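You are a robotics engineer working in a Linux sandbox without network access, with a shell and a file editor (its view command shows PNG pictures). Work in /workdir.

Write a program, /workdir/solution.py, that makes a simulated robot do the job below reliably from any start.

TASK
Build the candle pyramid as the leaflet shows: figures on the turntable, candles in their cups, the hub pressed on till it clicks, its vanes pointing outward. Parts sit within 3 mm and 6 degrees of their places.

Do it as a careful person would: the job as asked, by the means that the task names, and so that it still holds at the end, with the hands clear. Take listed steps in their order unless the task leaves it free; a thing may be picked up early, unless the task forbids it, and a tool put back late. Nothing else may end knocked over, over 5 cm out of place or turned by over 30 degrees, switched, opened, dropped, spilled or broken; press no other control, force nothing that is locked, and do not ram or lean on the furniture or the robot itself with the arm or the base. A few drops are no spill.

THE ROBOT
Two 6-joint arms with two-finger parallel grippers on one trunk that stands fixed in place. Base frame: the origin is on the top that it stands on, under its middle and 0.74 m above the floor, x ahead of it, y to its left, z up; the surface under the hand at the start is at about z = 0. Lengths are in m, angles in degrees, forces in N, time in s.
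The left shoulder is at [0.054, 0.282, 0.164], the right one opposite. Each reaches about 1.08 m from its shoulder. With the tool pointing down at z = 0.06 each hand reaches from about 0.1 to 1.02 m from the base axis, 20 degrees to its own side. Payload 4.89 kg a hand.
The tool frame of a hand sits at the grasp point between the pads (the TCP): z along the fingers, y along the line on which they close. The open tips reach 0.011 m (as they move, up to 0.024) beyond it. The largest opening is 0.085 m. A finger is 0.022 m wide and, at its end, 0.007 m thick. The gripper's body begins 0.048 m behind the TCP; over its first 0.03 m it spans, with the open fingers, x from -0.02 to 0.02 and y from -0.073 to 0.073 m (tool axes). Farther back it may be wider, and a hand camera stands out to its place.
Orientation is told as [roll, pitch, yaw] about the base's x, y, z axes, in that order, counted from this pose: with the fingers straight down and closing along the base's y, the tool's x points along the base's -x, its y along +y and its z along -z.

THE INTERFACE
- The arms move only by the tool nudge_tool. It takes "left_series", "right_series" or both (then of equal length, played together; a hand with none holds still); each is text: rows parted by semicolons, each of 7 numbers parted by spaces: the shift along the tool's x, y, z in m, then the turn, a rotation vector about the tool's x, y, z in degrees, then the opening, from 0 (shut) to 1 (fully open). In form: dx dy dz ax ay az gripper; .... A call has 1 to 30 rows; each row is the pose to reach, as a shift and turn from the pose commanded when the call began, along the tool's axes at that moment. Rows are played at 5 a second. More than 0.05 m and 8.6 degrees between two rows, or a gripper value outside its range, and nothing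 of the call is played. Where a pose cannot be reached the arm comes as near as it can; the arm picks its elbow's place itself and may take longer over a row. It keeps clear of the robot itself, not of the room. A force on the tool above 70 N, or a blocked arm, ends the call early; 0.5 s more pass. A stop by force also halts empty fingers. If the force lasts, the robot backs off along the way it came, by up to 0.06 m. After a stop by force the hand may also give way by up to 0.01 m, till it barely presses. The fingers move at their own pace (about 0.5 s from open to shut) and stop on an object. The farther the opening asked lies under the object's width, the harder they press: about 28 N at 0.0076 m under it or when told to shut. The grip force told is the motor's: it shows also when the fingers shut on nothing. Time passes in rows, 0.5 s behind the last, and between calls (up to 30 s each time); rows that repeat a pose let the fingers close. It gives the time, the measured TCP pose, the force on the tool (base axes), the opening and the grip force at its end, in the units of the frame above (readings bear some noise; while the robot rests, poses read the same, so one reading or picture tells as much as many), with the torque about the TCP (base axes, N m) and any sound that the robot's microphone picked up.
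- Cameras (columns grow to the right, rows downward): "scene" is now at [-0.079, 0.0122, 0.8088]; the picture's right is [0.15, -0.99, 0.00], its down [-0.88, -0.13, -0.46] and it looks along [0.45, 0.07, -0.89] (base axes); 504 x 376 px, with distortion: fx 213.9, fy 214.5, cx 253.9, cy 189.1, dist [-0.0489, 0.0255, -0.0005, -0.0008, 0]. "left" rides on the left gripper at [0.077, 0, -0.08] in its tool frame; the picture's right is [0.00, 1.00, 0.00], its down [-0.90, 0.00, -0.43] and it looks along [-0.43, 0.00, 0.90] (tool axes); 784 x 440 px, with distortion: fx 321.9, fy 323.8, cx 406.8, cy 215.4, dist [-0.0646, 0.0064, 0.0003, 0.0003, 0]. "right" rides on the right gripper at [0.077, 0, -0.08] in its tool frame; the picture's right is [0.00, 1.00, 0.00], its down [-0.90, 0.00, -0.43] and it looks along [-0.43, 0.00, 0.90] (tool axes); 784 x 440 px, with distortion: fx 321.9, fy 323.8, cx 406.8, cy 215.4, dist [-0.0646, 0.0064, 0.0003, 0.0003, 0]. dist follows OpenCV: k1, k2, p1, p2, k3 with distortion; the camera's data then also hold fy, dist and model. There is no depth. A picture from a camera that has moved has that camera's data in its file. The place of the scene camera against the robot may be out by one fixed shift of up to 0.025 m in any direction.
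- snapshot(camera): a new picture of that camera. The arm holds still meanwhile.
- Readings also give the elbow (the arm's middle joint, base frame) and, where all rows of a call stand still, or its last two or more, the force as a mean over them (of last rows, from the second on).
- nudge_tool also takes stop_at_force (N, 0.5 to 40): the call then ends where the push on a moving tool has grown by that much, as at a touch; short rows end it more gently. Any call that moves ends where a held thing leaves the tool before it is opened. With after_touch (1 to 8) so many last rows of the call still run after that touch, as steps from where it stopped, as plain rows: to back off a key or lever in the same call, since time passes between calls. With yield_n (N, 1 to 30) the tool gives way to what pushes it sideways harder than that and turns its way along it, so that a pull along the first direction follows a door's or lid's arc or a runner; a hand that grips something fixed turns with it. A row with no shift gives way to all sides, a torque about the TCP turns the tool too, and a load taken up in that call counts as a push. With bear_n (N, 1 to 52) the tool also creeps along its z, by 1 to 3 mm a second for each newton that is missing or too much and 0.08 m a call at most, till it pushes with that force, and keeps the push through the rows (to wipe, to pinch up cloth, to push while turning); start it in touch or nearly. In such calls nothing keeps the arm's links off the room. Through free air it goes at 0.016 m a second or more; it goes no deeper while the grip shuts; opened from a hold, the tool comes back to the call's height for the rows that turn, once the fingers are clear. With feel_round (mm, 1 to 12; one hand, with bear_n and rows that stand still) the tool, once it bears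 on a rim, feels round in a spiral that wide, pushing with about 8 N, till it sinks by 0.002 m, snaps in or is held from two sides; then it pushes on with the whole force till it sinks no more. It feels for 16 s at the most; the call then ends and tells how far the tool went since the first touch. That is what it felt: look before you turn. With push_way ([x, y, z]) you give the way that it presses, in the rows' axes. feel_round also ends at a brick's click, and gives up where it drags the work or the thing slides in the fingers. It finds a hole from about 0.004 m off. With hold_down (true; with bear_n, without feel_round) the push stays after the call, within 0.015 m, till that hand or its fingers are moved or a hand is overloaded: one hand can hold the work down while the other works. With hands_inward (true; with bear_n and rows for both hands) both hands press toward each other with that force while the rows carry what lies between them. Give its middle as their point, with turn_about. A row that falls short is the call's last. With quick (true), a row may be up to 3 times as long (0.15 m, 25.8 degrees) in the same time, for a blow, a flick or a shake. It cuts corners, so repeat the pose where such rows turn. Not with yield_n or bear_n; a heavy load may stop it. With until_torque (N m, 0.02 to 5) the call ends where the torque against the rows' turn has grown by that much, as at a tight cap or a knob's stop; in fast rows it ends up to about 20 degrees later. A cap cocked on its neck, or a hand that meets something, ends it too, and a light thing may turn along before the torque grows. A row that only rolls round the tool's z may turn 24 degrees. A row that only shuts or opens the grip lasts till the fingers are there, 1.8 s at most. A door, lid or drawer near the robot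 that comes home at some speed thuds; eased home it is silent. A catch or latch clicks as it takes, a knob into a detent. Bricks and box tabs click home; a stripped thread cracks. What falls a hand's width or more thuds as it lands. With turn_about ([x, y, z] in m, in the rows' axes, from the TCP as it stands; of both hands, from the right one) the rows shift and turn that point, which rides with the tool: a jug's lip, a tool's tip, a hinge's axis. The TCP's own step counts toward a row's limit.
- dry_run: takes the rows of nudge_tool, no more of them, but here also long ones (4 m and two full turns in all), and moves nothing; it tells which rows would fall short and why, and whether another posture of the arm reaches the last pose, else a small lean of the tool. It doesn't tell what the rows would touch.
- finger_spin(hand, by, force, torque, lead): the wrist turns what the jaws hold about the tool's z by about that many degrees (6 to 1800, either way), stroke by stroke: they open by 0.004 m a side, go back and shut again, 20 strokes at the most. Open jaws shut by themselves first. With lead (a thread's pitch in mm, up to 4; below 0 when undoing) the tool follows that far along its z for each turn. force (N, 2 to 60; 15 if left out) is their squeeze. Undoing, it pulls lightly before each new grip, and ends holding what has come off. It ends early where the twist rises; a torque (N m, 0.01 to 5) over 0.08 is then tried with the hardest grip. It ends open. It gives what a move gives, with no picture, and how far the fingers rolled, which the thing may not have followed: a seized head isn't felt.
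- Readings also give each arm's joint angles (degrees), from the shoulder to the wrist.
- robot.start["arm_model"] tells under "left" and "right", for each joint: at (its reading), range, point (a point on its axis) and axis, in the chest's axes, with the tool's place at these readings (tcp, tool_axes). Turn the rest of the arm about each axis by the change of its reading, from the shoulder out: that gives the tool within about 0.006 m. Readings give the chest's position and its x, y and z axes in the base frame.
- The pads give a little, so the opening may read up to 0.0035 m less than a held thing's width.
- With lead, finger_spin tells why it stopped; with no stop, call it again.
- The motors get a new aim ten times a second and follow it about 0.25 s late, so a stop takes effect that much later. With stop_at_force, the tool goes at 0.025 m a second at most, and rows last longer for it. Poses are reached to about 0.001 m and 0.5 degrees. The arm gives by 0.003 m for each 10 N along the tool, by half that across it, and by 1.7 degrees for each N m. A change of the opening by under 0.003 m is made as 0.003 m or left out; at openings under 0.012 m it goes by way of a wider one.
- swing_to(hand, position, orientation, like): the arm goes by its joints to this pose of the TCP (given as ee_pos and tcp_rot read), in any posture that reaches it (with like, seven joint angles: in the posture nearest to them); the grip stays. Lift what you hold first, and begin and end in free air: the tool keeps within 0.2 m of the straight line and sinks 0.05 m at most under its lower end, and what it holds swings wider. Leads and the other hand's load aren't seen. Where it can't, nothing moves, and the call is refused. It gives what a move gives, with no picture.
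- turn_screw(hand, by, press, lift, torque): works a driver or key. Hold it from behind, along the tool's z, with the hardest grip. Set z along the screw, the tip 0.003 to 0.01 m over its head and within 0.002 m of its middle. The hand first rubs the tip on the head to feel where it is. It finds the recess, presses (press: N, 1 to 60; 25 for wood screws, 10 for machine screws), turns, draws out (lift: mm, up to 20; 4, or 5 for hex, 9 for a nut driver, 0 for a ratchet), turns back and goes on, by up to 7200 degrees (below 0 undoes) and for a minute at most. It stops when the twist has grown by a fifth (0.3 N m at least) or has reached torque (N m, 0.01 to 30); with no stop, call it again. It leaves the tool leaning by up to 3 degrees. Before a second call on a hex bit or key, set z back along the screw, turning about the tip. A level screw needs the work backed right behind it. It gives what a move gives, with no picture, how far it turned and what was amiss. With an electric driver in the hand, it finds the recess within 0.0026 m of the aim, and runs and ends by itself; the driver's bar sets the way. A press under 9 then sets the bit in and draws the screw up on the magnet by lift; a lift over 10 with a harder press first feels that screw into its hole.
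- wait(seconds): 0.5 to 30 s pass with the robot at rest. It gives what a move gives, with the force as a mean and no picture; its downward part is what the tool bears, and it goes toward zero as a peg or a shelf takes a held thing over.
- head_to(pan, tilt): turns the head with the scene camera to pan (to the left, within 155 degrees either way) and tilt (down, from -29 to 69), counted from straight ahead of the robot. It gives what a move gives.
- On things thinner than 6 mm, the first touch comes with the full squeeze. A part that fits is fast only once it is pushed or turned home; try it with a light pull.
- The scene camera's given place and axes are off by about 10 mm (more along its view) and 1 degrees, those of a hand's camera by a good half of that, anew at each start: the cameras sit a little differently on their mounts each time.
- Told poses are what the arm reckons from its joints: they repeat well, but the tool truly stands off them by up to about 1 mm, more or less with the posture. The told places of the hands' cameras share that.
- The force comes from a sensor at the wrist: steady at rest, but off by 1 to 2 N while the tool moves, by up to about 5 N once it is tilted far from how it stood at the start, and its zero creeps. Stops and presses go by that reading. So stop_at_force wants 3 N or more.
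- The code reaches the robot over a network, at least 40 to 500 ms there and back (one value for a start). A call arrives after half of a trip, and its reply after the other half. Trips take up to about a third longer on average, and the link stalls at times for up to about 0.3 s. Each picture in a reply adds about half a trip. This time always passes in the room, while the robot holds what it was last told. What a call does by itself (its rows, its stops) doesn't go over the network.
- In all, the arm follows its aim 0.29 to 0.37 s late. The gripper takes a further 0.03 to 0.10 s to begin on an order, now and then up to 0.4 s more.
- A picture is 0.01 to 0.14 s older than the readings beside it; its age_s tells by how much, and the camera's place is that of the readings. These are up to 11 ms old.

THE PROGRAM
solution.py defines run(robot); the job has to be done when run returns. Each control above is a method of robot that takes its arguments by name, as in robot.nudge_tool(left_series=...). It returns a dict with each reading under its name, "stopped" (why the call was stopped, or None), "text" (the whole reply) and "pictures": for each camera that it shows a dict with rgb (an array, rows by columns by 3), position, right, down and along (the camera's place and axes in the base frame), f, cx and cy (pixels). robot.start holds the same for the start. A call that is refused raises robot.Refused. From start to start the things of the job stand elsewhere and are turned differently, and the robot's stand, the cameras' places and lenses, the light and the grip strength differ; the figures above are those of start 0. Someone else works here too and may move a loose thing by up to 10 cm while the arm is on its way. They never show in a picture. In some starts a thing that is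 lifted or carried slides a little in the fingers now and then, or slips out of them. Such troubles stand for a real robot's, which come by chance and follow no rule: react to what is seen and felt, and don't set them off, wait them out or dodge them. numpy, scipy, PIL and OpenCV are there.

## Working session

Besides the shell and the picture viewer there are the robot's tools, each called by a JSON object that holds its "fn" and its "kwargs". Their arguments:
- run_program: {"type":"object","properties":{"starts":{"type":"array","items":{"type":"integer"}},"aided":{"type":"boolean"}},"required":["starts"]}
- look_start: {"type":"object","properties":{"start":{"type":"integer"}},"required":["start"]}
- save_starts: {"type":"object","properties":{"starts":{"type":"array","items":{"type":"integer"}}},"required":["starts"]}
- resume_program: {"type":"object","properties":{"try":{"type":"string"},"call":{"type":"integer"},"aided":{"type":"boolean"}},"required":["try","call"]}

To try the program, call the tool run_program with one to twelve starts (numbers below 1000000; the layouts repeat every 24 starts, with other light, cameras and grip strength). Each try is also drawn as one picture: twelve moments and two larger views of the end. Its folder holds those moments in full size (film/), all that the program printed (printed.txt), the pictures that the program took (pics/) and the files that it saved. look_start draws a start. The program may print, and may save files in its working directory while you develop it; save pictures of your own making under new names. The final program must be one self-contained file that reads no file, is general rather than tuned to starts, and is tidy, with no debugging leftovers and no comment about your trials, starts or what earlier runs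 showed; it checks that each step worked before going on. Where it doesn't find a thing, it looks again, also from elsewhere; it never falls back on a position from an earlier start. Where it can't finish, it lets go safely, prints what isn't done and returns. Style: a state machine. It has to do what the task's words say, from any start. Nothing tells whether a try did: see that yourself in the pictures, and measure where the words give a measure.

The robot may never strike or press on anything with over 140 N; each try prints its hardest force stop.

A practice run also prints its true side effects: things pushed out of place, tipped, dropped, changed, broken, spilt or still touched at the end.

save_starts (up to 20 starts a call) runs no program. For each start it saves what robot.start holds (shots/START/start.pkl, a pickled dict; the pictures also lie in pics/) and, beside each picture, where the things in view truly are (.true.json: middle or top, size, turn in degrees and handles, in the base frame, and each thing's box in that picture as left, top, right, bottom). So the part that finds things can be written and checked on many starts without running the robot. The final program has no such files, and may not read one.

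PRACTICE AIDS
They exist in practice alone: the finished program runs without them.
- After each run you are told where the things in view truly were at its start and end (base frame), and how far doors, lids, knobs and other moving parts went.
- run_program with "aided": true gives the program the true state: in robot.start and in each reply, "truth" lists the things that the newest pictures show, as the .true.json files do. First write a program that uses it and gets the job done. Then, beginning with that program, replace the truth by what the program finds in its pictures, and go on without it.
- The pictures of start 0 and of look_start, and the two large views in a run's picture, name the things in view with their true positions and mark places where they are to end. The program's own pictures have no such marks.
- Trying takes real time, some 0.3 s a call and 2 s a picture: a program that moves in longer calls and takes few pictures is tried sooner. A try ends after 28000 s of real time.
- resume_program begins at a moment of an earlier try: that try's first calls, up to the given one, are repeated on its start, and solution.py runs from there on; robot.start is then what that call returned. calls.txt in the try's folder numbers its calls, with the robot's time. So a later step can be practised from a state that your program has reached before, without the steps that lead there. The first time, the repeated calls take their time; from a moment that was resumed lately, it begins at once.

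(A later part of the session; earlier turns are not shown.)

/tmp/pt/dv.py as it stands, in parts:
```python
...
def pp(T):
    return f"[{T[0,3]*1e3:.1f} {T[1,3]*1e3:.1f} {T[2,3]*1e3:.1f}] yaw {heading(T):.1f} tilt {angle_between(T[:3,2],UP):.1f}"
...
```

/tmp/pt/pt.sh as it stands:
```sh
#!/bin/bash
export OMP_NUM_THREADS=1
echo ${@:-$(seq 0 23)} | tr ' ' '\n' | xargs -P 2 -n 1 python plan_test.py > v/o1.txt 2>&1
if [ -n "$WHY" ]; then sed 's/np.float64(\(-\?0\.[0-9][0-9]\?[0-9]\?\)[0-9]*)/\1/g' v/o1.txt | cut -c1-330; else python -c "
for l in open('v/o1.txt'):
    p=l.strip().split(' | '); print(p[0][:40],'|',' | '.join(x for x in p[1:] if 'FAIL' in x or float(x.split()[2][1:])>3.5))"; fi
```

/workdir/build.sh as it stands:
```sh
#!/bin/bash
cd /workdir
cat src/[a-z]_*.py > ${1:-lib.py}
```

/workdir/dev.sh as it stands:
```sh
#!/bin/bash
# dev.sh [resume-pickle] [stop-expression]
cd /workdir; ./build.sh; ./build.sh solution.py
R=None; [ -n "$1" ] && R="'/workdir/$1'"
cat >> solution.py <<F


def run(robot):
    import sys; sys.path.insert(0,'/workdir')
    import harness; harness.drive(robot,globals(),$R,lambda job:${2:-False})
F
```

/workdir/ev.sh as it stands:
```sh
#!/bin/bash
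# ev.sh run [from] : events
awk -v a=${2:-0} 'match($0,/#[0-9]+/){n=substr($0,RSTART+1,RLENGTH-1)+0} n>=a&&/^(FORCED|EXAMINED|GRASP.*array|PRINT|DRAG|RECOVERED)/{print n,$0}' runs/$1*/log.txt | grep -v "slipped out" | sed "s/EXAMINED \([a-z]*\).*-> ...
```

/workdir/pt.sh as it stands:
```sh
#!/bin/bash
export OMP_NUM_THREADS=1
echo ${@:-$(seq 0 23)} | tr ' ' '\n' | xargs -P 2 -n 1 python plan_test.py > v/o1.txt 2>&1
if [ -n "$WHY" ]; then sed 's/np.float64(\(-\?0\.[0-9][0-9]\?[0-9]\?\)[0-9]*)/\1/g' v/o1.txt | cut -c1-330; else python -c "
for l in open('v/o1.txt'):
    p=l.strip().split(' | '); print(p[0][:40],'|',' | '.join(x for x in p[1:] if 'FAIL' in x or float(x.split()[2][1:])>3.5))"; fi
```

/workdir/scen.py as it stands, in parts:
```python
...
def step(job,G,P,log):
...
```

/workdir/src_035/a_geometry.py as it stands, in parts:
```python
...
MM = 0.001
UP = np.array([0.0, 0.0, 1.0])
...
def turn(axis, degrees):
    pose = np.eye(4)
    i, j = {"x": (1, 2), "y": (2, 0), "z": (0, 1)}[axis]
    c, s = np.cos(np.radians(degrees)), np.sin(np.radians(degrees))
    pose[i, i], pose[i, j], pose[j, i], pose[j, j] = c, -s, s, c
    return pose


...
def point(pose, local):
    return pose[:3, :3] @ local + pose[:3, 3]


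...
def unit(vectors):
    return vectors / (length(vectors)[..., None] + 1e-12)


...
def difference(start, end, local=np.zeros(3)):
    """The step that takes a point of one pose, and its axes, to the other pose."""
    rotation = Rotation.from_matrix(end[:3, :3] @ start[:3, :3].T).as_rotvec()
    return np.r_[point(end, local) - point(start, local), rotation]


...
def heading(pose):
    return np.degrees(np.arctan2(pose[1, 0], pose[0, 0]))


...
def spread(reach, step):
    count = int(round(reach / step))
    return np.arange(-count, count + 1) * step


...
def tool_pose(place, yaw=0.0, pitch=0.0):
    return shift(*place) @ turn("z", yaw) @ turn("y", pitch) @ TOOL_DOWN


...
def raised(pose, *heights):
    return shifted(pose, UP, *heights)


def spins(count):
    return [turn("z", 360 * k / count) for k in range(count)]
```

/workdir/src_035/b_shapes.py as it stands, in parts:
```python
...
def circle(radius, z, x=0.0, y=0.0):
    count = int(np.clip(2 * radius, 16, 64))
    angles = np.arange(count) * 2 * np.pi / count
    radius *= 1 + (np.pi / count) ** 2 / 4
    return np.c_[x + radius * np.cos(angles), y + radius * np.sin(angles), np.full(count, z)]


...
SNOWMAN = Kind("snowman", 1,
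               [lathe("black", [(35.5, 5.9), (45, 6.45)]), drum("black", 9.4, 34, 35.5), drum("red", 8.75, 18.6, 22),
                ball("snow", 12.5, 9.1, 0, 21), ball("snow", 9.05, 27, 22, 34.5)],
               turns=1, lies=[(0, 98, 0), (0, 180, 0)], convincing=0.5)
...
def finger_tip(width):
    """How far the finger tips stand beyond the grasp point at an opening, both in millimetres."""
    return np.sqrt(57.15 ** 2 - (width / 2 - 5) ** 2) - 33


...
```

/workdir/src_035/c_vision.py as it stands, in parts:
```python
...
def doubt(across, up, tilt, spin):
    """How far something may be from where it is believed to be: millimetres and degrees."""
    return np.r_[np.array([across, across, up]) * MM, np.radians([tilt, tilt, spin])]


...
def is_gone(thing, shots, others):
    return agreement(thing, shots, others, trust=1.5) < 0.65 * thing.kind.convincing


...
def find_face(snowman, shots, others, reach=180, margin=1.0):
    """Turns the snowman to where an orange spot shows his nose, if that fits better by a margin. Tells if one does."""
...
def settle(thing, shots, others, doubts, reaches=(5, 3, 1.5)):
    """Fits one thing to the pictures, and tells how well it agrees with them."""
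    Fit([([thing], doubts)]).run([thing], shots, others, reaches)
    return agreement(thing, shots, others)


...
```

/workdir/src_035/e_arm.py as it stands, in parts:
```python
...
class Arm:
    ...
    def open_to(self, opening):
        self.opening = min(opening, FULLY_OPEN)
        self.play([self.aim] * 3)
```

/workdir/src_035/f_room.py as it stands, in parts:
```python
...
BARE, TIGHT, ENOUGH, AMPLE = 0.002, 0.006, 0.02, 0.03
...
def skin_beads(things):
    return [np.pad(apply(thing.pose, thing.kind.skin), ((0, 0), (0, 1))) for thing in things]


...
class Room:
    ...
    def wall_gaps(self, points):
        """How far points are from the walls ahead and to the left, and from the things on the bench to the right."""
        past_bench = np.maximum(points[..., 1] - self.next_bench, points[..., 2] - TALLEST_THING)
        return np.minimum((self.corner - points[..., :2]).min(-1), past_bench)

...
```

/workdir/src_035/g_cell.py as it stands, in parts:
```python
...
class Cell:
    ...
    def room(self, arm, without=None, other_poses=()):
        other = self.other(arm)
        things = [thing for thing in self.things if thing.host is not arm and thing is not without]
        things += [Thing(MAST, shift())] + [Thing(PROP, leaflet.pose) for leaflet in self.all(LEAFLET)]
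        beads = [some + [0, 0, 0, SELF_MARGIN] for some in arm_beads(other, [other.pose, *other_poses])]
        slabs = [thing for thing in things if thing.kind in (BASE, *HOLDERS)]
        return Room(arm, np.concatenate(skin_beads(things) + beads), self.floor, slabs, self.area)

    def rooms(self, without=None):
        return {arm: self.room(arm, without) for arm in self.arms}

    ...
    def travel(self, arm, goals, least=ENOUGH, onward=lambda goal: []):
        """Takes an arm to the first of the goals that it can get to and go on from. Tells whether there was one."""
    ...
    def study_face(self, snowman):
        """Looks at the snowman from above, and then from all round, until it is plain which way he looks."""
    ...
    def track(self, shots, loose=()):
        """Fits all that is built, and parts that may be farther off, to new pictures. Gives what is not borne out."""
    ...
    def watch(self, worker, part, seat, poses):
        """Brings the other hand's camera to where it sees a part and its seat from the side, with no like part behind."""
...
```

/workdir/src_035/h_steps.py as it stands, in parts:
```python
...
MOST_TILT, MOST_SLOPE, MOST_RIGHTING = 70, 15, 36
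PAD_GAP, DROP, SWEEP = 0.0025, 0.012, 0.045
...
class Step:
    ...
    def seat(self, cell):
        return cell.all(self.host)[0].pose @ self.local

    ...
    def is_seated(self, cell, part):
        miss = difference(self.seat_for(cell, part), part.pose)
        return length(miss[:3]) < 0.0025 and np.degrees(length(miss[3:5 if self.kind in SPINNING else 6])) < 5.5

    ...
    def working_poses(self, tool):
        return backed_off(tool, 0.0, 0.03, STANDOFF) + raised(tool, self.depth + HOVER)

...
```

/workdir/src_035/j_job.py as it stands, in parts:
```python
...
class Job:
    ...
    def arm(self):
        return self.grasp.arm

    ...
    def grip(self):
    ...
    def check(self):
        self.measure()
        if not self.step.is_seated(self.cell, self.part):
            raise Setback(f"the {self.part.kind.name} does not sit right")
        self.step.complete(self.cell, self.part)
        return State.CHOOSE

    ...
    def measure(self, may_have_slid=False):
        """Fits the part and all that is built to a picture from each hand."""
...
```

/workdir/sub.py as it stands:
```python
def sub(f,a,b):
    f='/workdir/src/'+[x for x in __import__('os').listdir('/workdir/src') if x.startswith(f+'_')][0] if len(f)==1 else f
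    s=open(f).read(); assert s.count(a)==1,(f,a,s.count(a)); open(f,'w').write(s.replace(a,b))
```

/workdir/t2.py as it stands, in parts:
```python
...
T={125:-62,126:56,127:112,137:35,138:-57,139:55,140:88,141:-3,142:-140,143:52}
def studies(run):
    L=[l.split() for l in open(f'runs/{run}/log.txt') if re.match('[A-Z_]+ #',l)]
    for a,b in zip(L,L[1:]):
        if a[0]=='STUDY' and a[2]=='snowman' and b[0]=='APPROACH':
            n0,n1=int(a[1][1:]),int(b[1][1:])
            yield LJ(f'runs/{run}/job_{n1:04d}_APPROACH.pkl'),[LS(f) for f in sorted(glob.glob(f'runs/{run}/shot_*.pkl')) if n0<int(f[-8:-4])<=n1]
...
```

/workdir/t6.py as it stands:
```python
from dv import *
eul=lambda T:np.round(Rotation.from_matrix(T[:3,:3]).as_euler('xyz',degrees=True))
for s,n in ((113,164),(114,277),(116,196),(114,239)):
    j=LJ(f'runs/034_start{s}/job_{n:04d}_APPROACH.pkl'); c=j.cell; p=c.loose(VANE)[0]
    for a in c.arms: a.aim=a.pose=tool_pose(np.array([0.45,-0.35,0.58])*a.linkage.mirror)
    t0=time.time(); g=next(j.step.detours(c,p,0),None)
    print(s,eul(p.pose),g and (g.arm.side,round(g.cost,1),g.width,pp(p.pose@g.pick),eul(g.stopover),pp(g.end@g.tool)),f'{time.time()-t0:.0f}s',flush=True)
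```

View /workdir/v/m.png

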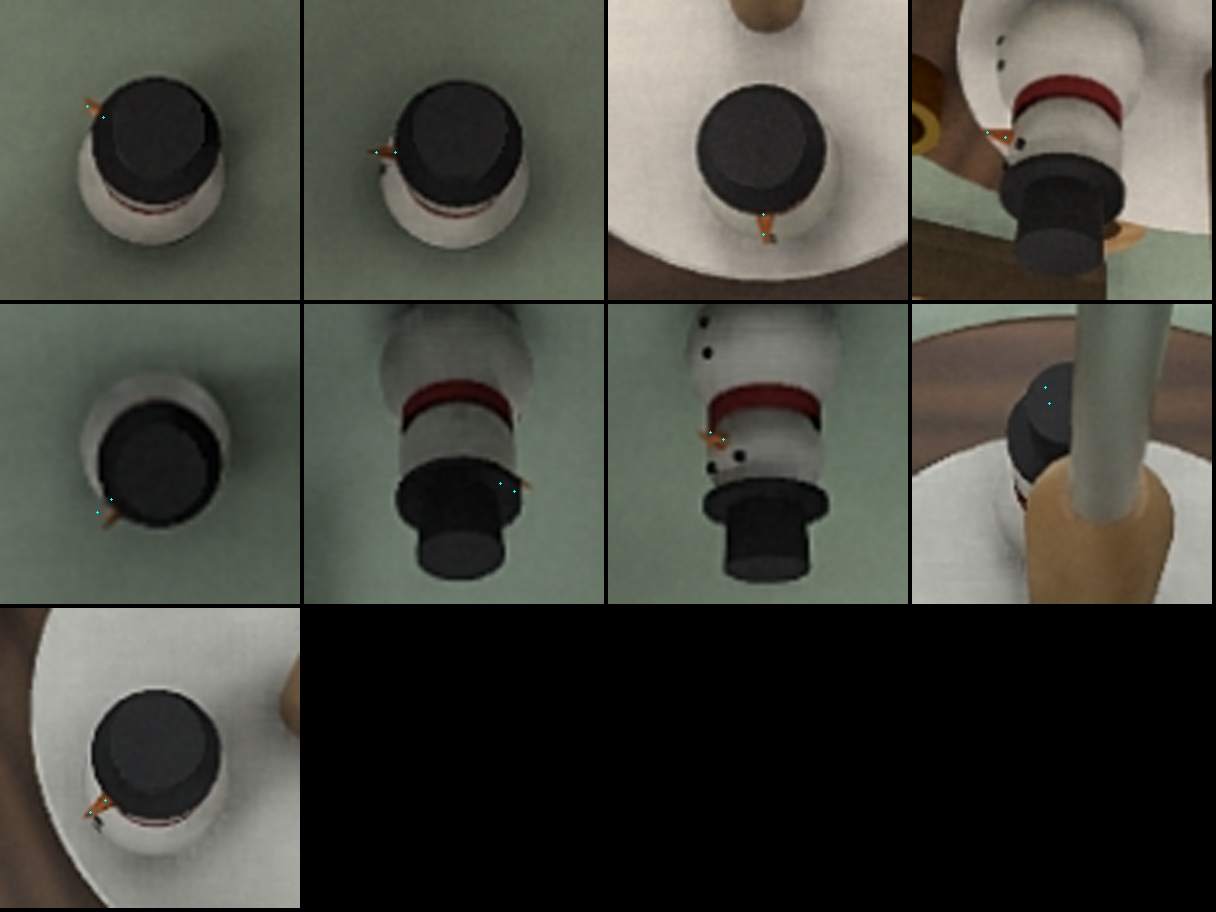

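```bash
cd /workdir; export OMP_NUM_THREADS=1; cat > e.py <<'E'
from sub import sub
sub('c','''def find_face(snowman, shots, others, reach=180, margin=1.0):
    """Turns the snowman to where an orange spot shows his nose, if that fits better by a margin. Tells if one does."""
    poses = snowman.pose @ np.array([turn("z", angle) for angle in spread(reach, 1)])
''','''def find_face(snowman, shots, others):
    """Turns the snowman to where an orange spot shows his nose. Tells whether one does."""
    poses = snowman.pose @ np.array(spins(360))
''')
sub('c','''    if scores.max() > max(0.08, margin * scores[reach]):
        snowman.pose = poses[scores.argmax()]
    return scores.max() > 0.08
''','''    if scores.max() < 0.08:
        return False
    snowman.pose = poses[scores.argmax()]
    return True
''')
sub('g','''                settle(snowman, shots, self.things, doubt(1, 0.3, 1, 2))
''','''                self.track(shots, [snowman])
''')
sub('j','''        if part.kind is SNOWMAN:
            find_face(part, shots, cell.things, reach=25, margin=2.0)
''','')
sub('j','''    def check(self):
        self.measure()
''','''    def check(self):
        self.measure()
        if self.part.kind is SNOWMAN:
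            self.cell.study_face(self.part)
''')
sub('j','''        if not cell.watch(arm, self.part, step.seat(cell), step.working_poses(*raised(arm.pose, -height))):
''','''        poses = step.working_poses(*raised(arm.pose, -height)) + self.pressing_poses(step.seat(cell))[:bool(step.push)]
        if not cell.watch(arm, self.part, step.seat(cell), poses):
''')
sub('j','''        top = point(self.part.pose, self.part.kind.corners.max(0) * UP)
        tools = [tool_pose(top + (finger_tip(0) + 10) * MM * UP, heading(arm.pose) + yaw) for yaw in (180, 135, 225, 0)]
        arm.open_to(0.0)
        if not self.step.is_seated(self.cell, self.part) or not self.cell.travel(arm, tools, BARE):
''','''        arm.open_to(0.0)
        tools = self.pressing_poses(self.part.pose)
        if not self.step.is_seated(self.cell, self.part) or not self.cell.travel(arm, tools, BARE):
''')
sub('j','''    def height(self):
''','''    def pressing_poses(self, pose):
        place = point(pose, self.part.kind.corners.max(0) * UP) + (finger_tip(0) + 10) * MM * UP
        return [tool_pose(place, heading(self.arm.pose) + yaw) for yaw in (180, 135, 225, 0)]

    def height(self):
''')
E
python e.py; ./build.sh; cp t2.py st.py; cat > t3.py <<'E'
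from dv import *
import st
for s in st.T:
    for k,(j,S) in enumerate(st.studies(f'035_start{s}')):
        p=j.part; c=j.cell; old=heading(p.pose); R=[]
        for n in range(2,len(S)+1):
            c.track(S[:n],[p]); R.append(find_face(p,S[:n],c.things) and round((heading(p.pose)-(st.T[s]-90 if not k else old)+180)%360-180,1))
        print(s,k,pp(p.pose),R,np.round(difference(j.step.seat(c),p.pose)[:3]*1e3,1) if k else '')
E
python t3.py; grep -n "def looseness" -A6 src/c_vision.py;  grep -n "def doubt" -A6 src/c_vision.py
```

```text
125 0 [219.5 363.9 -0.7] yaw -152.9 tilt 0.1 [np.float64(-0.9)] 
126 0 [318.1 225.2 -0.1] yaw -33.5 tilt 0.2 [np.float64(0.5)] 
127 0 [268.6 458.6 0.6] yaw 22.7 tilt 0.2 [np.float64(0.7)] 
137 0 [344.8 340.2 -0.7] yaw -55.7 tilt 0.2 [False, np.float64(-0.7)] 
138 0 [196.1 375.6 0.8] yaw -146.6 tilt 0.1 [np.float64(0.4)] 
138 1 [288.2 -48.1 42.3] yaw 1.1 tilt 1.6 [np.float64(0.0)] [-0.1  0.2 -1.1]
139 0 [415.7 418.1 0.5] yaw -35.1 tilt 0.2 [np.float64(-0.1)] 
140 0 [180.1 108.2 -0.3] yaw -1.3 tilt 0.7 [np.float64(0.7)] 
141 0 [114.6 47.0 -0.4] yaw -94.2 tilt 0.1 [np.float64(-1.2)] 
142 0 [289.2 460.8 0.6] yaw 129.2 tilt 0.2 [np.float64(-0.8)] 
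142 1 [321.9 -429.8 -0.5] yaw 165.5 tilt 0.2 [np.float64(4.0)] [ -57.3 -405.6  -44.2]
143 0 [251.8 453.7 -0.2] yaw -39.1 tilt 0.2 [False, np.float64(-1.1)] 
143 1 [240.6 83.6 42.6] yaw -168.2 tilt 1.3 [np.float64(-1.0)] [-0.2  0.5 -0.5]
225:def looseness(thing):
226-    """The doubt about a part that is being handled. The crossbar cannot roll in the pads, nor the snowman spin."""
227-    return doubt(3, 3, 3, 3) * [1, 1, 1, 0.02 if thing.kind is CROSSBAR else 1, 1, 0.02 if thing.kind is SNOWMAN else 1]
228-
229-
230-class Fit:
231-    """Moves things and cameras until the outlines lie on the edges in the pictures.
214:def doubt(across, up, tilt, spin):
215-    """How far something may be from where it is believed to be: millimetres and degrees."""
216-    return np.r_[np.array([across, across, up]) * MM, np.radians([tilt, tilt, spin])]
217-
218-
219-RESTING = doubt(4, 0.2, 0.2, 5)
220-TUMBLED = doubt(4, 2, 3, 5)
```

```bash
cd /workdir; cat > e.py <<'E'
from sub import sub
sub('g','is_gone(snowman, shots[-1:], self.things)','is_gone(snowman, shots, self.things)')
E
python e.py; mv scen.off scen.txt; ./dev.sh
```

```text
(no output)
```

{"fn": "run_program", "kwargs": {"starts": [113,114,115,116,117,119], "aided": true}}

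```text
start 113: the program ran to its end; ended at 1103 s after 537 calls; force stops 0; side effects: none; picture: runs/036_start113/film.png
truly, at the start (base frame, m): pyramid base middle [0.379, -0.029, 0.017], turned -89.0 degrees; turntable middle [0.103, 0.188, 0.093], turned -130.0 degrees; turned fir middle [0.323, 0.283, 0.028], turned 163.0 degrees; snowman middle [0.345, 0.34, 0.023], turned 35.0 degrees; turned post middle [0.434, 0.338, 0.093], turned -85.0 degrees; turned post middle [0.439, 0.292, 0.093], turned -85.0 degrees; small candle middle [0.443, 0.247, 0.044], turned -85.0 degrees; small candle middle [0.447, 0.201, 0.044], turned -85.0 degrees; small candle middle [0.451, 0.155, 0.044], turned -85.0 degrees; small candle middle [0.455, 0.109, 0.044], turned -85.0 degrees; crossbar middle [0.435, -0.494, 0.006], turned 88.0 degrees; fan vane middle [0.135, -0.146, 0.018], turned 29.0 degrees; fan vane middle [0.166, -0.2, 0.018], turned 29.0 degrees; fan vane middle [0.196, -0.254, 0.018], turned 29.0 degrees; fan vane middle [0.449, -0.208, 0.018], turned 32.0 degrees; fan vane middle [0.483, -0.261, 0.018], turned 32.0 degrees
truly, at the end (base frame, m): pyramid base middle [0.379, -0.029, 0.017], turned -89.0 degrees; turntable middle [0.103, 0.188, 0.093], turned -130.0 degrees; turned fir middle [0.323, 0.283, 0.028], turned 163.0 degrees; turned post middle [0.434, 0.338, 0.093], turned -85.0 degrees; turned post middle [0.439, 0.292, 0.093], turned -85.0 degrees; small candle middle [0.443, 0.247, 0.044], turned -85.0 degrees; small candle middle [0.447, 0.201, 0.044], turned -85.0 degrees; small candle middle [0.451, 0.155, 0.044], turned -85.0 degrees; small candle middle [0.455, 0.109, 0.044], turned -85.0 degrees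; crossbar middle [0.435, -0.494, 0.006], turned 88.0 degrees; fan vane middle [0.135, -0.146, 0.018], turned 29.0 degrees; fan vane middle [0.166, -0.2, 0.018], turned 29.0 degrees; fan vane middle [0.196, -0.254, 0.018], turned 29.0 degrees; fan vane middle [0.58, -0.425, 0.009], turned -4.0 degrees; fan vane middle [0.483, -0.261, 0.018], turned 33.0 degrees; fan vane middle [0.516, -0.313, 0.018], turned 33.0 degrees
recovered vane 0
The vane has slipped out.
recovered vane 1
The vane has slipped out.
recovered vane 0
The vane has slipped out.
recovered vane 0
The vane has slipped out.
SWEEP: the vane had to be pushed into the open
done 0 calls 537 real 1075 cpu 274

start 114: the program ran to its end; ended at 1341 s after 554 calls; force stops 0; side effects: none; picture: runs/036_start114/film.png
truly, at the start (base frame, m): pyramid base middle [0.253, -0.05, 0.017], turned 93.0 degrees; turntable middle [0.264, 0.235, 0.1], turned -21.0 degrees; turned fir middle [0.159, 0.269, 0.028], turned -158.0 degrees; snowman middle [0.195, 0.375, 0.023], turned -57.0 degrees; turned post middle [0.464, 0.338, 0.093], turned -102.0 degrees; turned post middle [0.455, 0.293, 0.093], turned -102.0 degrees; small candle middle [0.446, 0.248, 0.044], turned -102.0 degrees; small candle middle [0.436, 0.203, 0.044], turned -102.0 degrees; small candle middle [0.427, 0.158, 0.044], turned -102.0 degrees; small candle middle [0.418, 0.113, 0.044], turned -102.0 degrees; crossbar middle [0.347, -0.479, 0.006], turned -115.0 degrees; fan vane middle [0.286, -0.201, 0.018], turned 0.0 degrees; fan vane middle [0.286, -0.263, 0.018], turned 0.0 degrees; fan vane middle [0.287, -0.325, 0.018], turned 1.0 degrees; fan vane middle [0.542, -0.186, 0.018], turned 0.0 degrees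; fan vane middle [0.543, -0.248, 0.018], turned 0.0 degrees
truly, at the end (base frame, m): pyramid base middle [0.253, -0.05, 0.017], turned 93.0 degrees; turntable middle [0.264, 0.235, 0.1], turned -21.0 degrees; turned fir middle [0.159, 0.269, 0.028], turned -158.0 degrees; snowman middle [0.195, 0.375, 0.023], turned -57.0 degrees; turned post middle [0.464, 0.338, 0.093], turned -102.0 degrees; turned post middle [0.455, 0.293, 0.093], turned -102.0 degrees; small candle middle [0.446, 0.248, 0.044], turned -102.0 degrees; small candle middle [0.436, 0.203, 0.044], turned -102.0 degrees; small candle middle [0.427, 0.158, 0.044], turned -102.0 degrees; small candle middle [0.418, 0.113, 0.044], turned -102.0 degrees; crossbar middle [0.347, -0.479, 0.006], turned -115.0 degrees; fan vane middle [0.059, 0.025, 0.009], turned 55.0 degrees; fan vane middle [0.288, -0.262, 0.017], turned -5.0 degrees; fan vane middle [0.287, -0.325, 0.018], turned 0.0 degrees; fan vane middle [0.542, -0.186, 0.018], turned 0.0 degrees; fan vane middle [0.543, -0.248, 0.018], turned 0.0 degrees
recovered vane 0
The vane has slipped out.
SWEEP: the vane had to be pushed into the open
recovered vane 2
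The vane has slipped out.
recovered vane 0
The vane has slipped out.
SWEEP: the vane had to be pushed into the open
SWEEP: the vane had to be pushed into the open
SWEEP: the vane had to be pushed into the open
done 0 calls 554 real 1298 cpu 339

start 115: the program ran to its end; ended at 1271 s after 523 calls; force stops 0; side effects: cp vane1 is still touched; picture: runs/036_start115/film.png
truly, at the start (base frame, m): pyramid base middle [0.226, -0.012, 0.017], turned 2.0 degrees; turntable middle [0.197, 0.288, 0.1], turned 167.0 degrees; turned fir middle [0.176, 0.4, 0.028], turned 179.0 degrees; snowman middle [0.415, 0.419, 0.023], turned 55.0 degrees; turned post middle [0.439, 0.319, 0.093], turned -102.0 degrees; turned post middle [0.429, 0.274, 0.093], turned -102.0 degrees; small candle middle [0.42, 0.229, 0.044], turned -102.0 degrees; small candle middle [0.411, 0.184, 0.044], turned -102.0 degrees; small candle middle [0.401, 0.139, 0.044], turned -102.0 degrees; small candle middle [0.392, 0.094, 0.044], turned -102.0 degrees; crossbar middle [0.487, -0.372, 0.006], turned 174.0 degrees; fan vane middle [0.301, -0.202, 0.018], turned -4.0 degrees; fan vane middle [0.297, -0.264, 0.018], turned -4.0 degrees; fan vane middle [0.293, -0.326, 0.018], turned -4.0 degrees; fan vane middle [0.481, -0.143, 0.018], turned -9.0 degrees; fan vane middle [0.472, -0.205, 0.018], turned -9.0 degrees
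truly, at the end (base frame, m): pyramid base middle [0.225, -0.013, 0.017], turned 2.0 degrees; turntable middle [0.197, 0.288, 0.1], turned 167.0 degrees; turned fir middle [0.176, 0.4, 0.028], turned 179.0 degrees; small candle middle [0.401, 0.139, 0.044], turned -102.0 degrees; small candle middle [0.392, 0.094, 0.044], turned -102.0 degrees; crossbar middle [0.487, -0.372, 0.006], turned 174.0 degrees; fan vane middle [0.341, -0.426, 0.04], turned 0.0 degrees; fan vane middle [0.297, -0.264, 0.018], turned -4.0 degrees; fan vane middle [0.293, -0.326, 0.018], turned -4.0 degrees; fan hub middle [0.126, -0.162, 0.012], turned -153.0 degrees; parts holder middle [0.247, -0.261, 0.01], turned -94.0 degrees; parts holder middle [0.422, -0.198, 0.01], turned -98.0 degrees; candle tin middle [0.105, -0.673, 0.01], turned -90.0 degrees; joy block middle [0.015, -0.673, 0.009], turned -82.0 degrees; red mailer left inner wall middle [0.065, -0.758, 0.002], turned to 0.0 degrees (shut 90.0, open 0.0); red mailer left back ear middle [0.145, -0.826, 0.002], turned to 0.0 degrees (shut 90.0, open 0.0)
truly, parts that move: red mailer left inner wall turns from 90 (shut) to 0 (open) degrees: 0 at the start, 0 to 0 on the way, 0 at the end; red mailer left back ear turns from 90 (shut) to 0 (open) degrees: 0 at the start, 0 to 0 on the way, 0 at the end
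recovered vane 0
The vane has slipped out.
SWEEP: the vane had to be pushed into the open
recovered vane 1
The vane has slipped out.
SWEEP: the vane had to be pushed into the open
recovered vane 1
The vane has slipped out.
SWEEP: the vane had to be pushed into the open
done 0 calls 523 real 1261 cpu 345

start 116: the program ran to its end; ended at 1388 s after 538 calls; force stops 0; side effects: none; picture: runs/036_start116/film.png
truly, at the start (base frame, m): pyramid base middle [0.204, -0.082, 0.017], turned -91.0 degrees; turntable middle [0.085, 0.175, 0.1], turned -18.0 degrees; snowman middle [0.179, 0.108, 0.023], turned 88.0 degrees; turned post middle [0.463, 0.267, 0.093], turned -101.0 degrees; turned post middle [0.454, 0.222, 0.093], turned -101.0 degrees; small candle middle [0.446, 0.177, 0.044], turned -101.0 degrees; small candle middle [0.437, 0.132, 0.044], turned -101.0 degrees; small candle middle [0.428, 0.086, 0.044], turned -101.0 degrees; small candle middle [0.42, 0.041, 0.044], turned -101.0 degrees; crossbar middle [0.315, -0.546, 0.006], turned -3.0 degrees; fan vane middle [0.252, -0.235, 0.018], turned -12.0 degrees; fan vane middle [0.239, -0.296, 0.018], turned -12.0 degrees; fan vane middle [0.227, -0.357, 0.018], turned -12.0 degrees; fan vane middle [0.438, -0.235, 0.018], turned 12.0 degrees; fan vane middle [0.451, -0.296, 0.018], turned 12.0 degrees; fan vane middle [0.464, -0.357, 0.018], turned 12.0 degrees
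truly, at the end (base frame, m): pyramid base middle [0.204, -0.082, 0.017], turned -91.0 degrees; turntable middle [0.085, 0.175, 0.1], turned -18.0 degrees; snowman middle [0.186, 0.144, 0.011], turned -166.0 degrees; turned post middle [0.463, 0.267, 0.093], turned -101.0 degrees; turned post middle [0.454, 0.222, 0.093], turned -101.0 degrees; small candle middle [0.446, 0.177, 0.044], turned -101.0 degrees; small candle middle [0.437, 0.132, 0.044], turned -101.0 degrees; small candle middle [0.428, 0.086, 0.044], turned -101.0 degrees; small candle middle [0.42, 0.041, 0.044], turned -101.0 degrees; crossbar middle [0.315, -0.546, 0.006], turned -3.0 degrees; fan vane middle [0.252, -0.235, 0.018], turned -12.0 degrees; fan vane middle [0.402, -0.084, 0.011], turned 6.0 degrees; fan vane middle [0.227, -0.357, 0.018], turned -12.0 degrees; fan vane middle [0.438, -0.235, 0.018], turned 12.0 degrees; fan vane middle [0.451, -0.296, 0.018], turned 12.0 degrees; fan vane middle [0.464, -0.357, 0.018], turned 12.0 degrees
recovered vane 0
The vane has slipped out.
recovered vane 0
The vane has slipped out.
SWEEP: the vane had to be pushed into the open
SWEEP: the vane had to be pushed into the open
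GRIP: the fingers shut to 8.1 mm
SWEEP: the vane had to be pushed into the open
SWEEP: the vane had to be pushed into the open
GRIP: the fingers shut to 8.1 mm
done 0 calls 538 real 1559 cpu 485

start 117: the program ran to its end; ended at 1152 s after 497 calls; force stops 0; side effects: none; picture: runs/036_start117/film.png
truly, at the start (base frame, m): pyramid base middle [0.266, -0.006, 0.017], turned -104.0 degrees; turntable middle [0.045, 0.162, 0.1], turned -162.0 degrees; turned fir middle [0.244, 0.315, 0.028], turned -180.0 degrees; snowman middle [0.115, 0.047, 0.023], turned -3.0 degrees; turned post middle [0.362, 0.402, 0.093], turned -81.0 degrees; turned post middle [0.369, 0.356, 0.093], turned -81.0 degrees; small candle middle [0.376, 0.311, 0.044], turned -81.0 degrees; small candle middle [0.383, 0.265, 0.044], turned -81.0 degrees; small candle middle [0.39, 0.22, 0.044], turned -81.0 degrees; small candle middle [0.397, 0.174, 0.044], turned -81.0 degrees; crossbar middle [0.481, -0.426, 0.006], turned 19.0 degrees; fan vane middle [0.204, -0.174, 0.018], turned -1.0 degrees; fan vane middle [0.203, -0.236, 0.018], turned -1.0 degrees; fan vane middle [0.202, -0.298, 0.018], turned -1.0 degrees; fan vane middle [0.456, -0.175, 0.018], turned -10.0 degrees; fan vane middle [0.446, -0.236, 0.018], turned -10.0 degrees
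truly, at the end (base frame, m): pyramid base middle [0.266, -0.006, 0.017], turned -104.0 degrees; turntable middle [0.045, 0.162, 0.1], turned -162.0 degrees; turned fir middle [0.02, -0.037, 0.011], turned 22.0 degrees; snowman middle [0.115, 0.047, 0.023], turned -3.0 degrees; turned post middle [0.362, 0.402, 0.093], turned -81.0 degrees; turned post middle [0.369, 0.356, 0.093], turned -81.0 degrees; small candle middle [0.376, 0.311, 0.044], turned -81.0 degrees; small candle middle [0.383, 0.265, 0.044], turned -81.0 degrees; small candle middle [0.39, 0.22, 0.044], turned -81.0 degrees; small candle middle [0.397, 0.174, 0.044], turned -81.0 degrees; crossbar middle [0.481, -0.426, 0.006], turned 19.0 degrees; fan vane middle [0.204, -0.174, 0.018], turned -1.0 degrees; fan vane middle [0.203, -0.236, 0.018], turned -1.0 degrees; fan vane middle [0.202, -0.298, 0.018], turned -1.0 degrees; fan vane middle [0.456, -0.175, 0.018], turned -10.0 degrees; fan vane middle [0.446, -0.236, 0.018], turned -10.0 degrees
recovered fir 0
The fir has slipped out.
recovered fir 0
The fir has slipped out.
SWEEP: the fir had to be pushed into the open
recovered fir 1
The fir has slipped out.
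recovered fir 1
The fir has slipped out.
SWEEP: the fir had to be pushed into the open
SWEEP: the fir had to be pushed into the open
Not in place: fir.
done 0 calls 497 real 1072 cpu 246

start 119: the program ran to its end; ended at 1449 s after 529 calls; force stops 0; side effects: none; picture: runs/036_start119/film.png
truly, at the start (base frame, m): pyramid base middle [0.275, 0.085, 0.017], turned -88.0 degrees; turntable middle [0.033, 0.151, 0.1], turned 162.0 degrees; turned fir middle [0.199, 0.358, 0.028], turned 157.0 degrees; snowman middle [0.253, 0.454, 0.023], turned 52.0 degrees; turned post middle [0.334, 0.455, 0.093], turned -83.0 degrees; turned post middle [0.34, 0.41, 0.093], turned -83.0 degrees; small candle middle [0.346, 0.364, 0.044], turned -83.0 degrees; small candle middle [0.351, 0.318, 0.044], turned -83.0 degrees; small candle middle [0.357, 0.273, 0.044], turned -83.0 degrees; small candle middle [0.363, 0.227, 0.044], turned -83.0 degrees; crossbar middle [0.356, -0.339, 0.006], turned -158.0 degrees; fan vane middle [0.244, -0.057, 0.018], turned 1.0 degrees; fan vane middle [0.245, -0.119, 0.018], turned 1.0 degrees; fan vane middle [0.246, -0.181, 0.018], turned 1.0 degrees; fan vane middle [0.396, -0.109, 0.018], turned 36.0 degrees; fan vane middle [0.433, -0.159, 0.018], turned 36.0 degrees
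truly, at the end (base frame, m): pyramid base middle [0.275, 0.085, 0.017], turned -88.0 degrees; turntable middle [0.033, 0.151, 0.1], turned 162.0 degrees; turned fir middle [0.199, 0.358, 0.028], turned 157.0 degrees; snowman middle [0.638, -0.059, 0.011], turned 17.0 degrees; turned post middle [0.334, 0.455, 0.093], turned -83.0 degrees; turned post middle [0.34, 0.41, 0.093], turned -83.0 degrees; small candle middle [0.346, 0.364, 0.044], turned -83.0 degrees; small candle middle [0.351, 0.318, 0.044], turned -83.0 degrees; small candle middle [0.357, 0.273, 0.044], turned -83.0 degrees; small candle middle [0.363, 0.227, 0.044], turned -83.0 degrees; crossbar middle [0.356, -0.339, 0.006], turned -158.0 degrees; fan vane middle [0.244, -0.057, 0.018], turned 1.0 degrees; fan vane middle [0.245, -0.119, 0.018], turned 1.0 degrees; fan vane middle [0.246, -0.181, 0.018], turned 1.0 degrees; fan vane middle [0.395, -0.105, 0.017], turned 24.0 degrees; fan vane middle [0.433, -0.159, 0.018], turned 36.0 degrees
recovered snowman 0
The snowman has slipped out.
SWEEP: the snowman had to be pushed into the open
SWEEP: the snowman had to be pushed into the open
recovered snowman 4
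The snowman has slipped out.
SWEEP: the snowman had to be pushed into the open
SWEEP: the snowman is out of reach
SWEEP: the snowman is out of reach
done 0 calls 529 real 2245 cpu 1147
```

```bash
cd /workdir; for s in 114 115 116 117 119; do echo == $s; ./ev.sh 036_start$s 62 | grep -v "FORCED DRAG" | sed 's/PRINT SWEEP: the [a-z]* had.*/SWEEP/; s/ yaw [-0-9.]*//; s/\.[0-9] / /g'; done
```

```text
== 114
63 FORCED DROP 0.293 -0.205 0.208
101 EX vane 322 -201 4.5-56, 3, -92.
108 SWEEP
145 EX vane 386 -207 3.7-85, -7, -97.
150 GRASP right cost 5 w 0.012 pick 401 -224 28 tilt 172 stopover 0.61, -0.39, -34, 25, -13
182 EX vane 632 -407 1 -32, 8, -152.
195 RECOVERED after 2
198 FORCED DROP 0.333 -0.122 0.119
236 EX vane 369 -123 3.2-73, -17, 158.
247 RECOVERED after 0
250 FORCED DROP 0.183 0.097 0.159
287 EX vane 68 -30 25.2168, -0, 27.
296 SWEEP
334 EX vane 35 5 25.7166, -1, 30.
342 SWEEP
376 EX vane 34 -18 25.6164, -1, 57.
385 SWEEP
433 EX vane 
466 EX vane 
486 EX vane 
500 EX vane 
516 EX vane 
554 EX vane 
== 115
62 RECOVERED after 0
64 FORCED DROP 0.412 0.012 0.182
100 EX vane 373 26 1.2-33, 8, 21.
108 SWEEP
143 EX vane 381 13 1.5-32, 8, 29.
154 RECOVERED after 1
156 FORCED DROP 0.33 -0.002 0.145
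196 EX vane 334 84 1.2-31, 8, -55.
204 SWEEP
239 EX vane 320 33 1.3-32, 8, -31.
250 RECOVERED after 1
253 FORCED DROP 0.338 0.047 0.208
289 EX vane 353 53 18.4129, -0, 147.
296 SWEEP
331 EX vane 352 31 18.2129, -0, 152.
336 GRASP right cost 9 w 0.015 pick 339 54 28 tilt 165 stopover 0.29, -0.43, 160, 0, 0.
368 EX vane 292 -408 19.1131, -1, -3.
373 GRASP right cost 6 w 0.015 pick 311 -422 28 tilt 173 stopover 0.29, -0.43, 160, 0, 0.
404 EX vane 290 -413 18.8131, -1, -2.
409 GRASP right cost 6 w 0.015 pick 311 -427 27 tilt 173 stopover 0.29, -0.43, 160, 0, 0.
440 EX vane 290 -413 19.0131, -0, -2.
445 GRASP right cost 7 w 0.015 pick 315 -428 29 tilt 158 stopover 0.29, -0.43, 160, 0, 0.
476 EX vane 291 -407 18.9131, -1, -4.
481 GRASP right cost 7 w 0.015 pick 310 -422 27 tilt 173 stopover 0.29, -0.43, 160, 0, 0.
512 EX vane 291 -413 19.0131, -1, -1.
517 GRASP right cost 8 w 0.015 pick 313 -427 28 tilt 165 stopover 0.29, -0.43, 160, 0, 0.
== 116
65 RECOVERED after 0
68 FORCED DROP 0.354 -0.165 0.191
106 EX vane 288 -153 1.8-32, 8, 27.
117 RECOVERED after 0
119 FORCED DROP 0.171 0.021 0.155
160 EX vane 200 107 18.1130, -1, -54.
168 SWEEP
205 EX vane 198 105 18.0130, -0, -37.
213 SWEEP
249 EX vane 177 119 22.2140, 2, -47.
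254 GRASP left cost 10 w 0.015 pick 187 90 29 tilt 147 stopover 0.35, -0.09, 160, 0, 0.
259 PRINT GRIP: the fingers shut to 8 mm
295 EX vane 170 113 24.2166, 0, -45.
302 SWEEP
339 EX vane 175 118 22.4167, -1, -88.
347 SWEEP
381 EX vane 124 118 24 167, 0, -100.
387 GRASP left cost 9 w 0.008 pick 116 96 28 tilt 165 stopover 0.35, -0.09, 160, 0, 0.
418 EX vane 351 -71 18.7131, -0, -1.
423 GRASP right cost 7 w 0.015 pick 374 -85 28 tilt 165 stopover 0.35, -0.09, 160, 0, 0.
428 PRINT GRIP: the fingers shut to 8 mm
466 EX vane 351 -68 18.8131, -0, 0.
471 GRASP right cost 7 w 0.015 pick 366 -81 27 tilt 172 stopover 0.35, -0.09, 160, 0, 0.
502 EX vane 351 -69 18.8131, -0, -3.
507 GRASP right cost 7 w 0.015 pick 366 -84 28 tilt 172 stopover 0.35, -0.09, 160, 0, 0.
538 EX vane 352 -86 24.6168, -1, 6.
== 117
64 FORCED DROP 0.383 0.098 0.133
100 EX fir 352 128 16.9-123, 68, 13.
111 RECOVERED after 0
113 FORCED DROP 0.428 -0.104 0.217
151 EX fir 400 -114 17.3134, 72, -24.
158 SWEEP
195 EX fir 400 -115 17.5179, 77, -57.
206 RECOVERED after 1
208 FORCED DROP 0.267 0.164 0.168
245 EX fir 322 197 17.1-134, 72, -83.
250 GRASP left cost 5 w 0.0286 pick 327 210 35 tilt 167 stopover 0.58, -0.26, 113, 58, 20
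281 EX fir 581 -263 16.8113, 59, 21.
292 RECOVERED after 1
294 FORCED DROP 0.279 -0.134 0.159
332 EX fir 160 10 17.3-173, 77, 79.
340 SWEEP
376 EX fir 115 -9 17.4-180, 77, 69.
384 SWEEP
495 PRINT Not in place: fir.
== 119
77 RECOVERED after 0
83 FORCED DROP 0.354 -0.065 0.101
121 EX snowman 378 -63 13.7-124, 78, -152.
135 SWEEP
172 EX snowman 361 -80 13.8-101, 55, -99.
185 SWEEP
265 EX snowman 395 -59 13.4-168, 84, 162.
283 GRASP left cost 10 w 0.025 pick 395 -61 29 tilt 148 stopover 0.24, 0.45, -99, -30, -17
318 EX snowman 401 -52 14.1-108, 66, -124.
329 GRASP right cost 9 w 0.025 pick 420 -50 34 tilt 151 stopover 0.58, -0.45, -119, -73, 2
361 EX snowman 580 -453 14.6-123, 76, -31.
380 RECOVERED after 4
382 FORCED DROP 0.408 0.011 0.194
421 EX snowman 536 -114 14.0126, 78, 75.
434 SWEEP
470 EX snowman 633 -37 14.3173, 83, 94.
479 PRINT SWEEP: the snowman is out of reach
505 PRINT SWEEP: the snowman is out of reach
```

```bash
cd /workdir; export OMP_NUM_THREADS=1; cat > e.py <<'E'
from sub import sub
sub('h','(-15, 80), (160, 0)]','(-15, 80), (176, 0)]')
sub('h','''    taken = cKDTree(np.concatenate(skin_beads(thing for thing in cell.things if thing is not part))[:, :3])
    ways = [way for way in unit(circle(1, 0)) if rooms[cell.arms[0]].wall_gaps(part.middle + 2 * SWEEP * way) > 0]
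''','''    taken = cKDTree(np.concatenate([room.beads[:, :3] for room in rooms.values()]))
    ways = [way for way in unit(circle(1, 0)) if rooms[cell.arms[0]].wall_gaps(part.middle + 3 * SWEEP * way) > 0]
''')
sub('j','if not 0.6 * self.grasp.width < arm.width','if not 0.5 * self.grasp.width < arm.width')
E
python e.py; ./build.sh; python t6.py; for f in runs/0[23]*/log.txt; do awk -v f=$f '/^[A-Z_]+ #/{st=$1" "$3} /FORCED DROP/{fd=NR} /held thing left/&&NR-fd>4{print substr(f,6,13),st,$1,$2,$3; match($0,/\[[^]]*\]/); print "   ",substr($0,RSTART,RLENGTH)}' $f | paste - -; done
```

```text
113 [129.  -1. 133.] ('right', np.float64(11.1), 0.008, '[226.4 -2.4 27.8] yaw 132.1 tilt 178.4', array([176.,   0.,   0.]), '[549.2 -428.8 41.9] yaw -0.0 tilt 176.0') 66s
114 [130.  -0.  43.] ('right', np.float64(11.0), 0.008, '[546.8 -455.1 29.1] yaw 42.9 tilt 156.8', array([176.,   0.,   0.]), '[541.5 -428.7 43.8] yaw 1.7 tilt 157.2') 55s
116 [ 129.   -0. -123.] ('right', np.float64(5.2), 0.015, '[333.7 -136.9 27.6] yaw 56.7 tilt 179.6', array([176.,   0.,   0.]), '[369.2 -104.9 35.5] yaw 180.0 tilt 133.0') 52s
114 [ 167.   -0. -177.] ('right', np.float64(12.2), 0.008, '[193.0 60.6 32.4] yaw -178.0 tilt 157.6', array([176.,   0.,  45.]), '[562.6 -445.3 46.5] yaw 43.3 tilt 157.2') 48s
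028_start78/l CARRY turntable #63 l 30r	    [0.2245, 0.2578, 0.3141]
028_start78/l CARRY turntable PRINT CARRY: the	    
028_start78/l CARRY fir #192 l 30r	    [0.2753, 0.2469, 0.2303]
028_start78/l CARRY fir PRINT CARRY: the	    
029_start88/l CARRY snowman #101 l 24r	    [0.2481, 0.0722, 0.09]
029_start88/l CARRY snowman PRINT CARRY: the	    
029_start90/l CARRY vane #535 r 30r	    [0.4009, -0.1397, 0.2488]
029_start90/l CARRY vane PRINT CARRY: the	    
030_start100/ CARRY hub #502 r 12r	    [0.5116, -0.2272, 0.187]
034_start117/ SET_DOWN fir #249 r 30r	    [0.5789, -0.2722, 0.1894]
034_start117/ SET_DOWN fir PRINT SET_DOWN: the	    
035_start125/ GRIP crossbar #239 r 9r	    [0.4529, -0.5052, 0.0574]
```

```bash
cd /workdir; export OMP_NUM_THREADS=1; cat > e.py <<'E'
from sub import sub
sub('h','''        self.most_righting = MOST_RIGHTING / (3 if grip.roll else 1) + 19 * roughly
''','''        self.most_righting = MOST_RIGHTING / (3 if grip.roll and not roughly else 1)
''')
sub('h','(176, 0)]','(173, 0)]')
E
python e.py; ./build.sh; sed -i 's/((113,164),(114,277),(116,196),(114,239))/eval(sys.argv[1])/; s/runs\/034_start{s}/runs\/0{s\/\/1000}_start{s%1000}/' t6.py; python t6.py '((34113,164),(34114,277),(34114,239))' & python t6.py '((36115,368),(36116,418),(36116,538))'; wait
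```

```text
36115 [131.  -1.  -3.] ('right', np.float64(6.8), 0.015, '[314.4 -423.0 28.8] yaw 177.5 tilt 165.5', array([173.,   0.,  45.]), '[332.7 -458.9 36.2] yaw -124.5 tilt 134.0') 36s
34113 [129.  -1. 133.] ('right', np.float64(9.0), 0.015, '[221.4 3.6 29.0] yaw 132.7 tilt 158.0', array([173.,   0., 135.]), '[607.1 -435.6 36.2] yaw 151.1 tilt 131.7') 57s
36116 [131.  -0.  -1.] ('right', np.float64(5.0), 0.015, '[369.4 -85.6 27.1] yaw 179.4 tilt 179.6', array([173.,   0.,   0.]), '[369.2 -104.4 35.3] yaw 180.0 tilt 136.0') 43s
34114 [130.  -0.  43.] ('right', np.float64(9.7), 0.015, '[558.2 -444.7 29.0] yaw 43.4 tilt 158.0', array([173.,   0., 135.]), '[607.4 -435.3 36.6] yaw 151.1 tilt 131.7') 45s
34114 [ 167.   -0. -177.] ('right', np.float64(12.3), 0.008, '[193.0 60.6 32.4] yaw -178.0 tilt 157.6', array([173.,   0.,  45.]), '[561.8 -444.5 45.5] yaw 42.1 tilt 156.5') 47sTraceback (most recent call last):
  File "/workdir/t6.py", line 4, in <module>
    j=LJ(f'runs/0{s//1000}_start{s%1000}/job_{n:04d}_APPROACH.pkl'); c=j.cell; p=c.loose(VANE)[0]
  File "/workdir/dv.py", line 49, in LJ
    def LJ(f): return harness.load(glob.glob(f)[0],vars(lib))
                                   ~~~~~~~~~~~~^^^
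IndexError: list index out of range
```

```bash
cd /workdir; cat drop.off; echo; mv scen.txt scen.off; echo "{'turntable':.15,'snowman':.2,'fir':.15,'post':.08,'crossbar':.12,'candle':.05,'hub':.15,'vane':.1,'far':1.0}" > drop.txt; ./dev.sh; (nohup ./pt.sh > v/pt.txt 2>&1 &)
```

```text
dict(turntable=.15,snowman=.2,fir=.2,post=.1,crossbar=.2,candle=.1,hub=.4,vane=.3)
```

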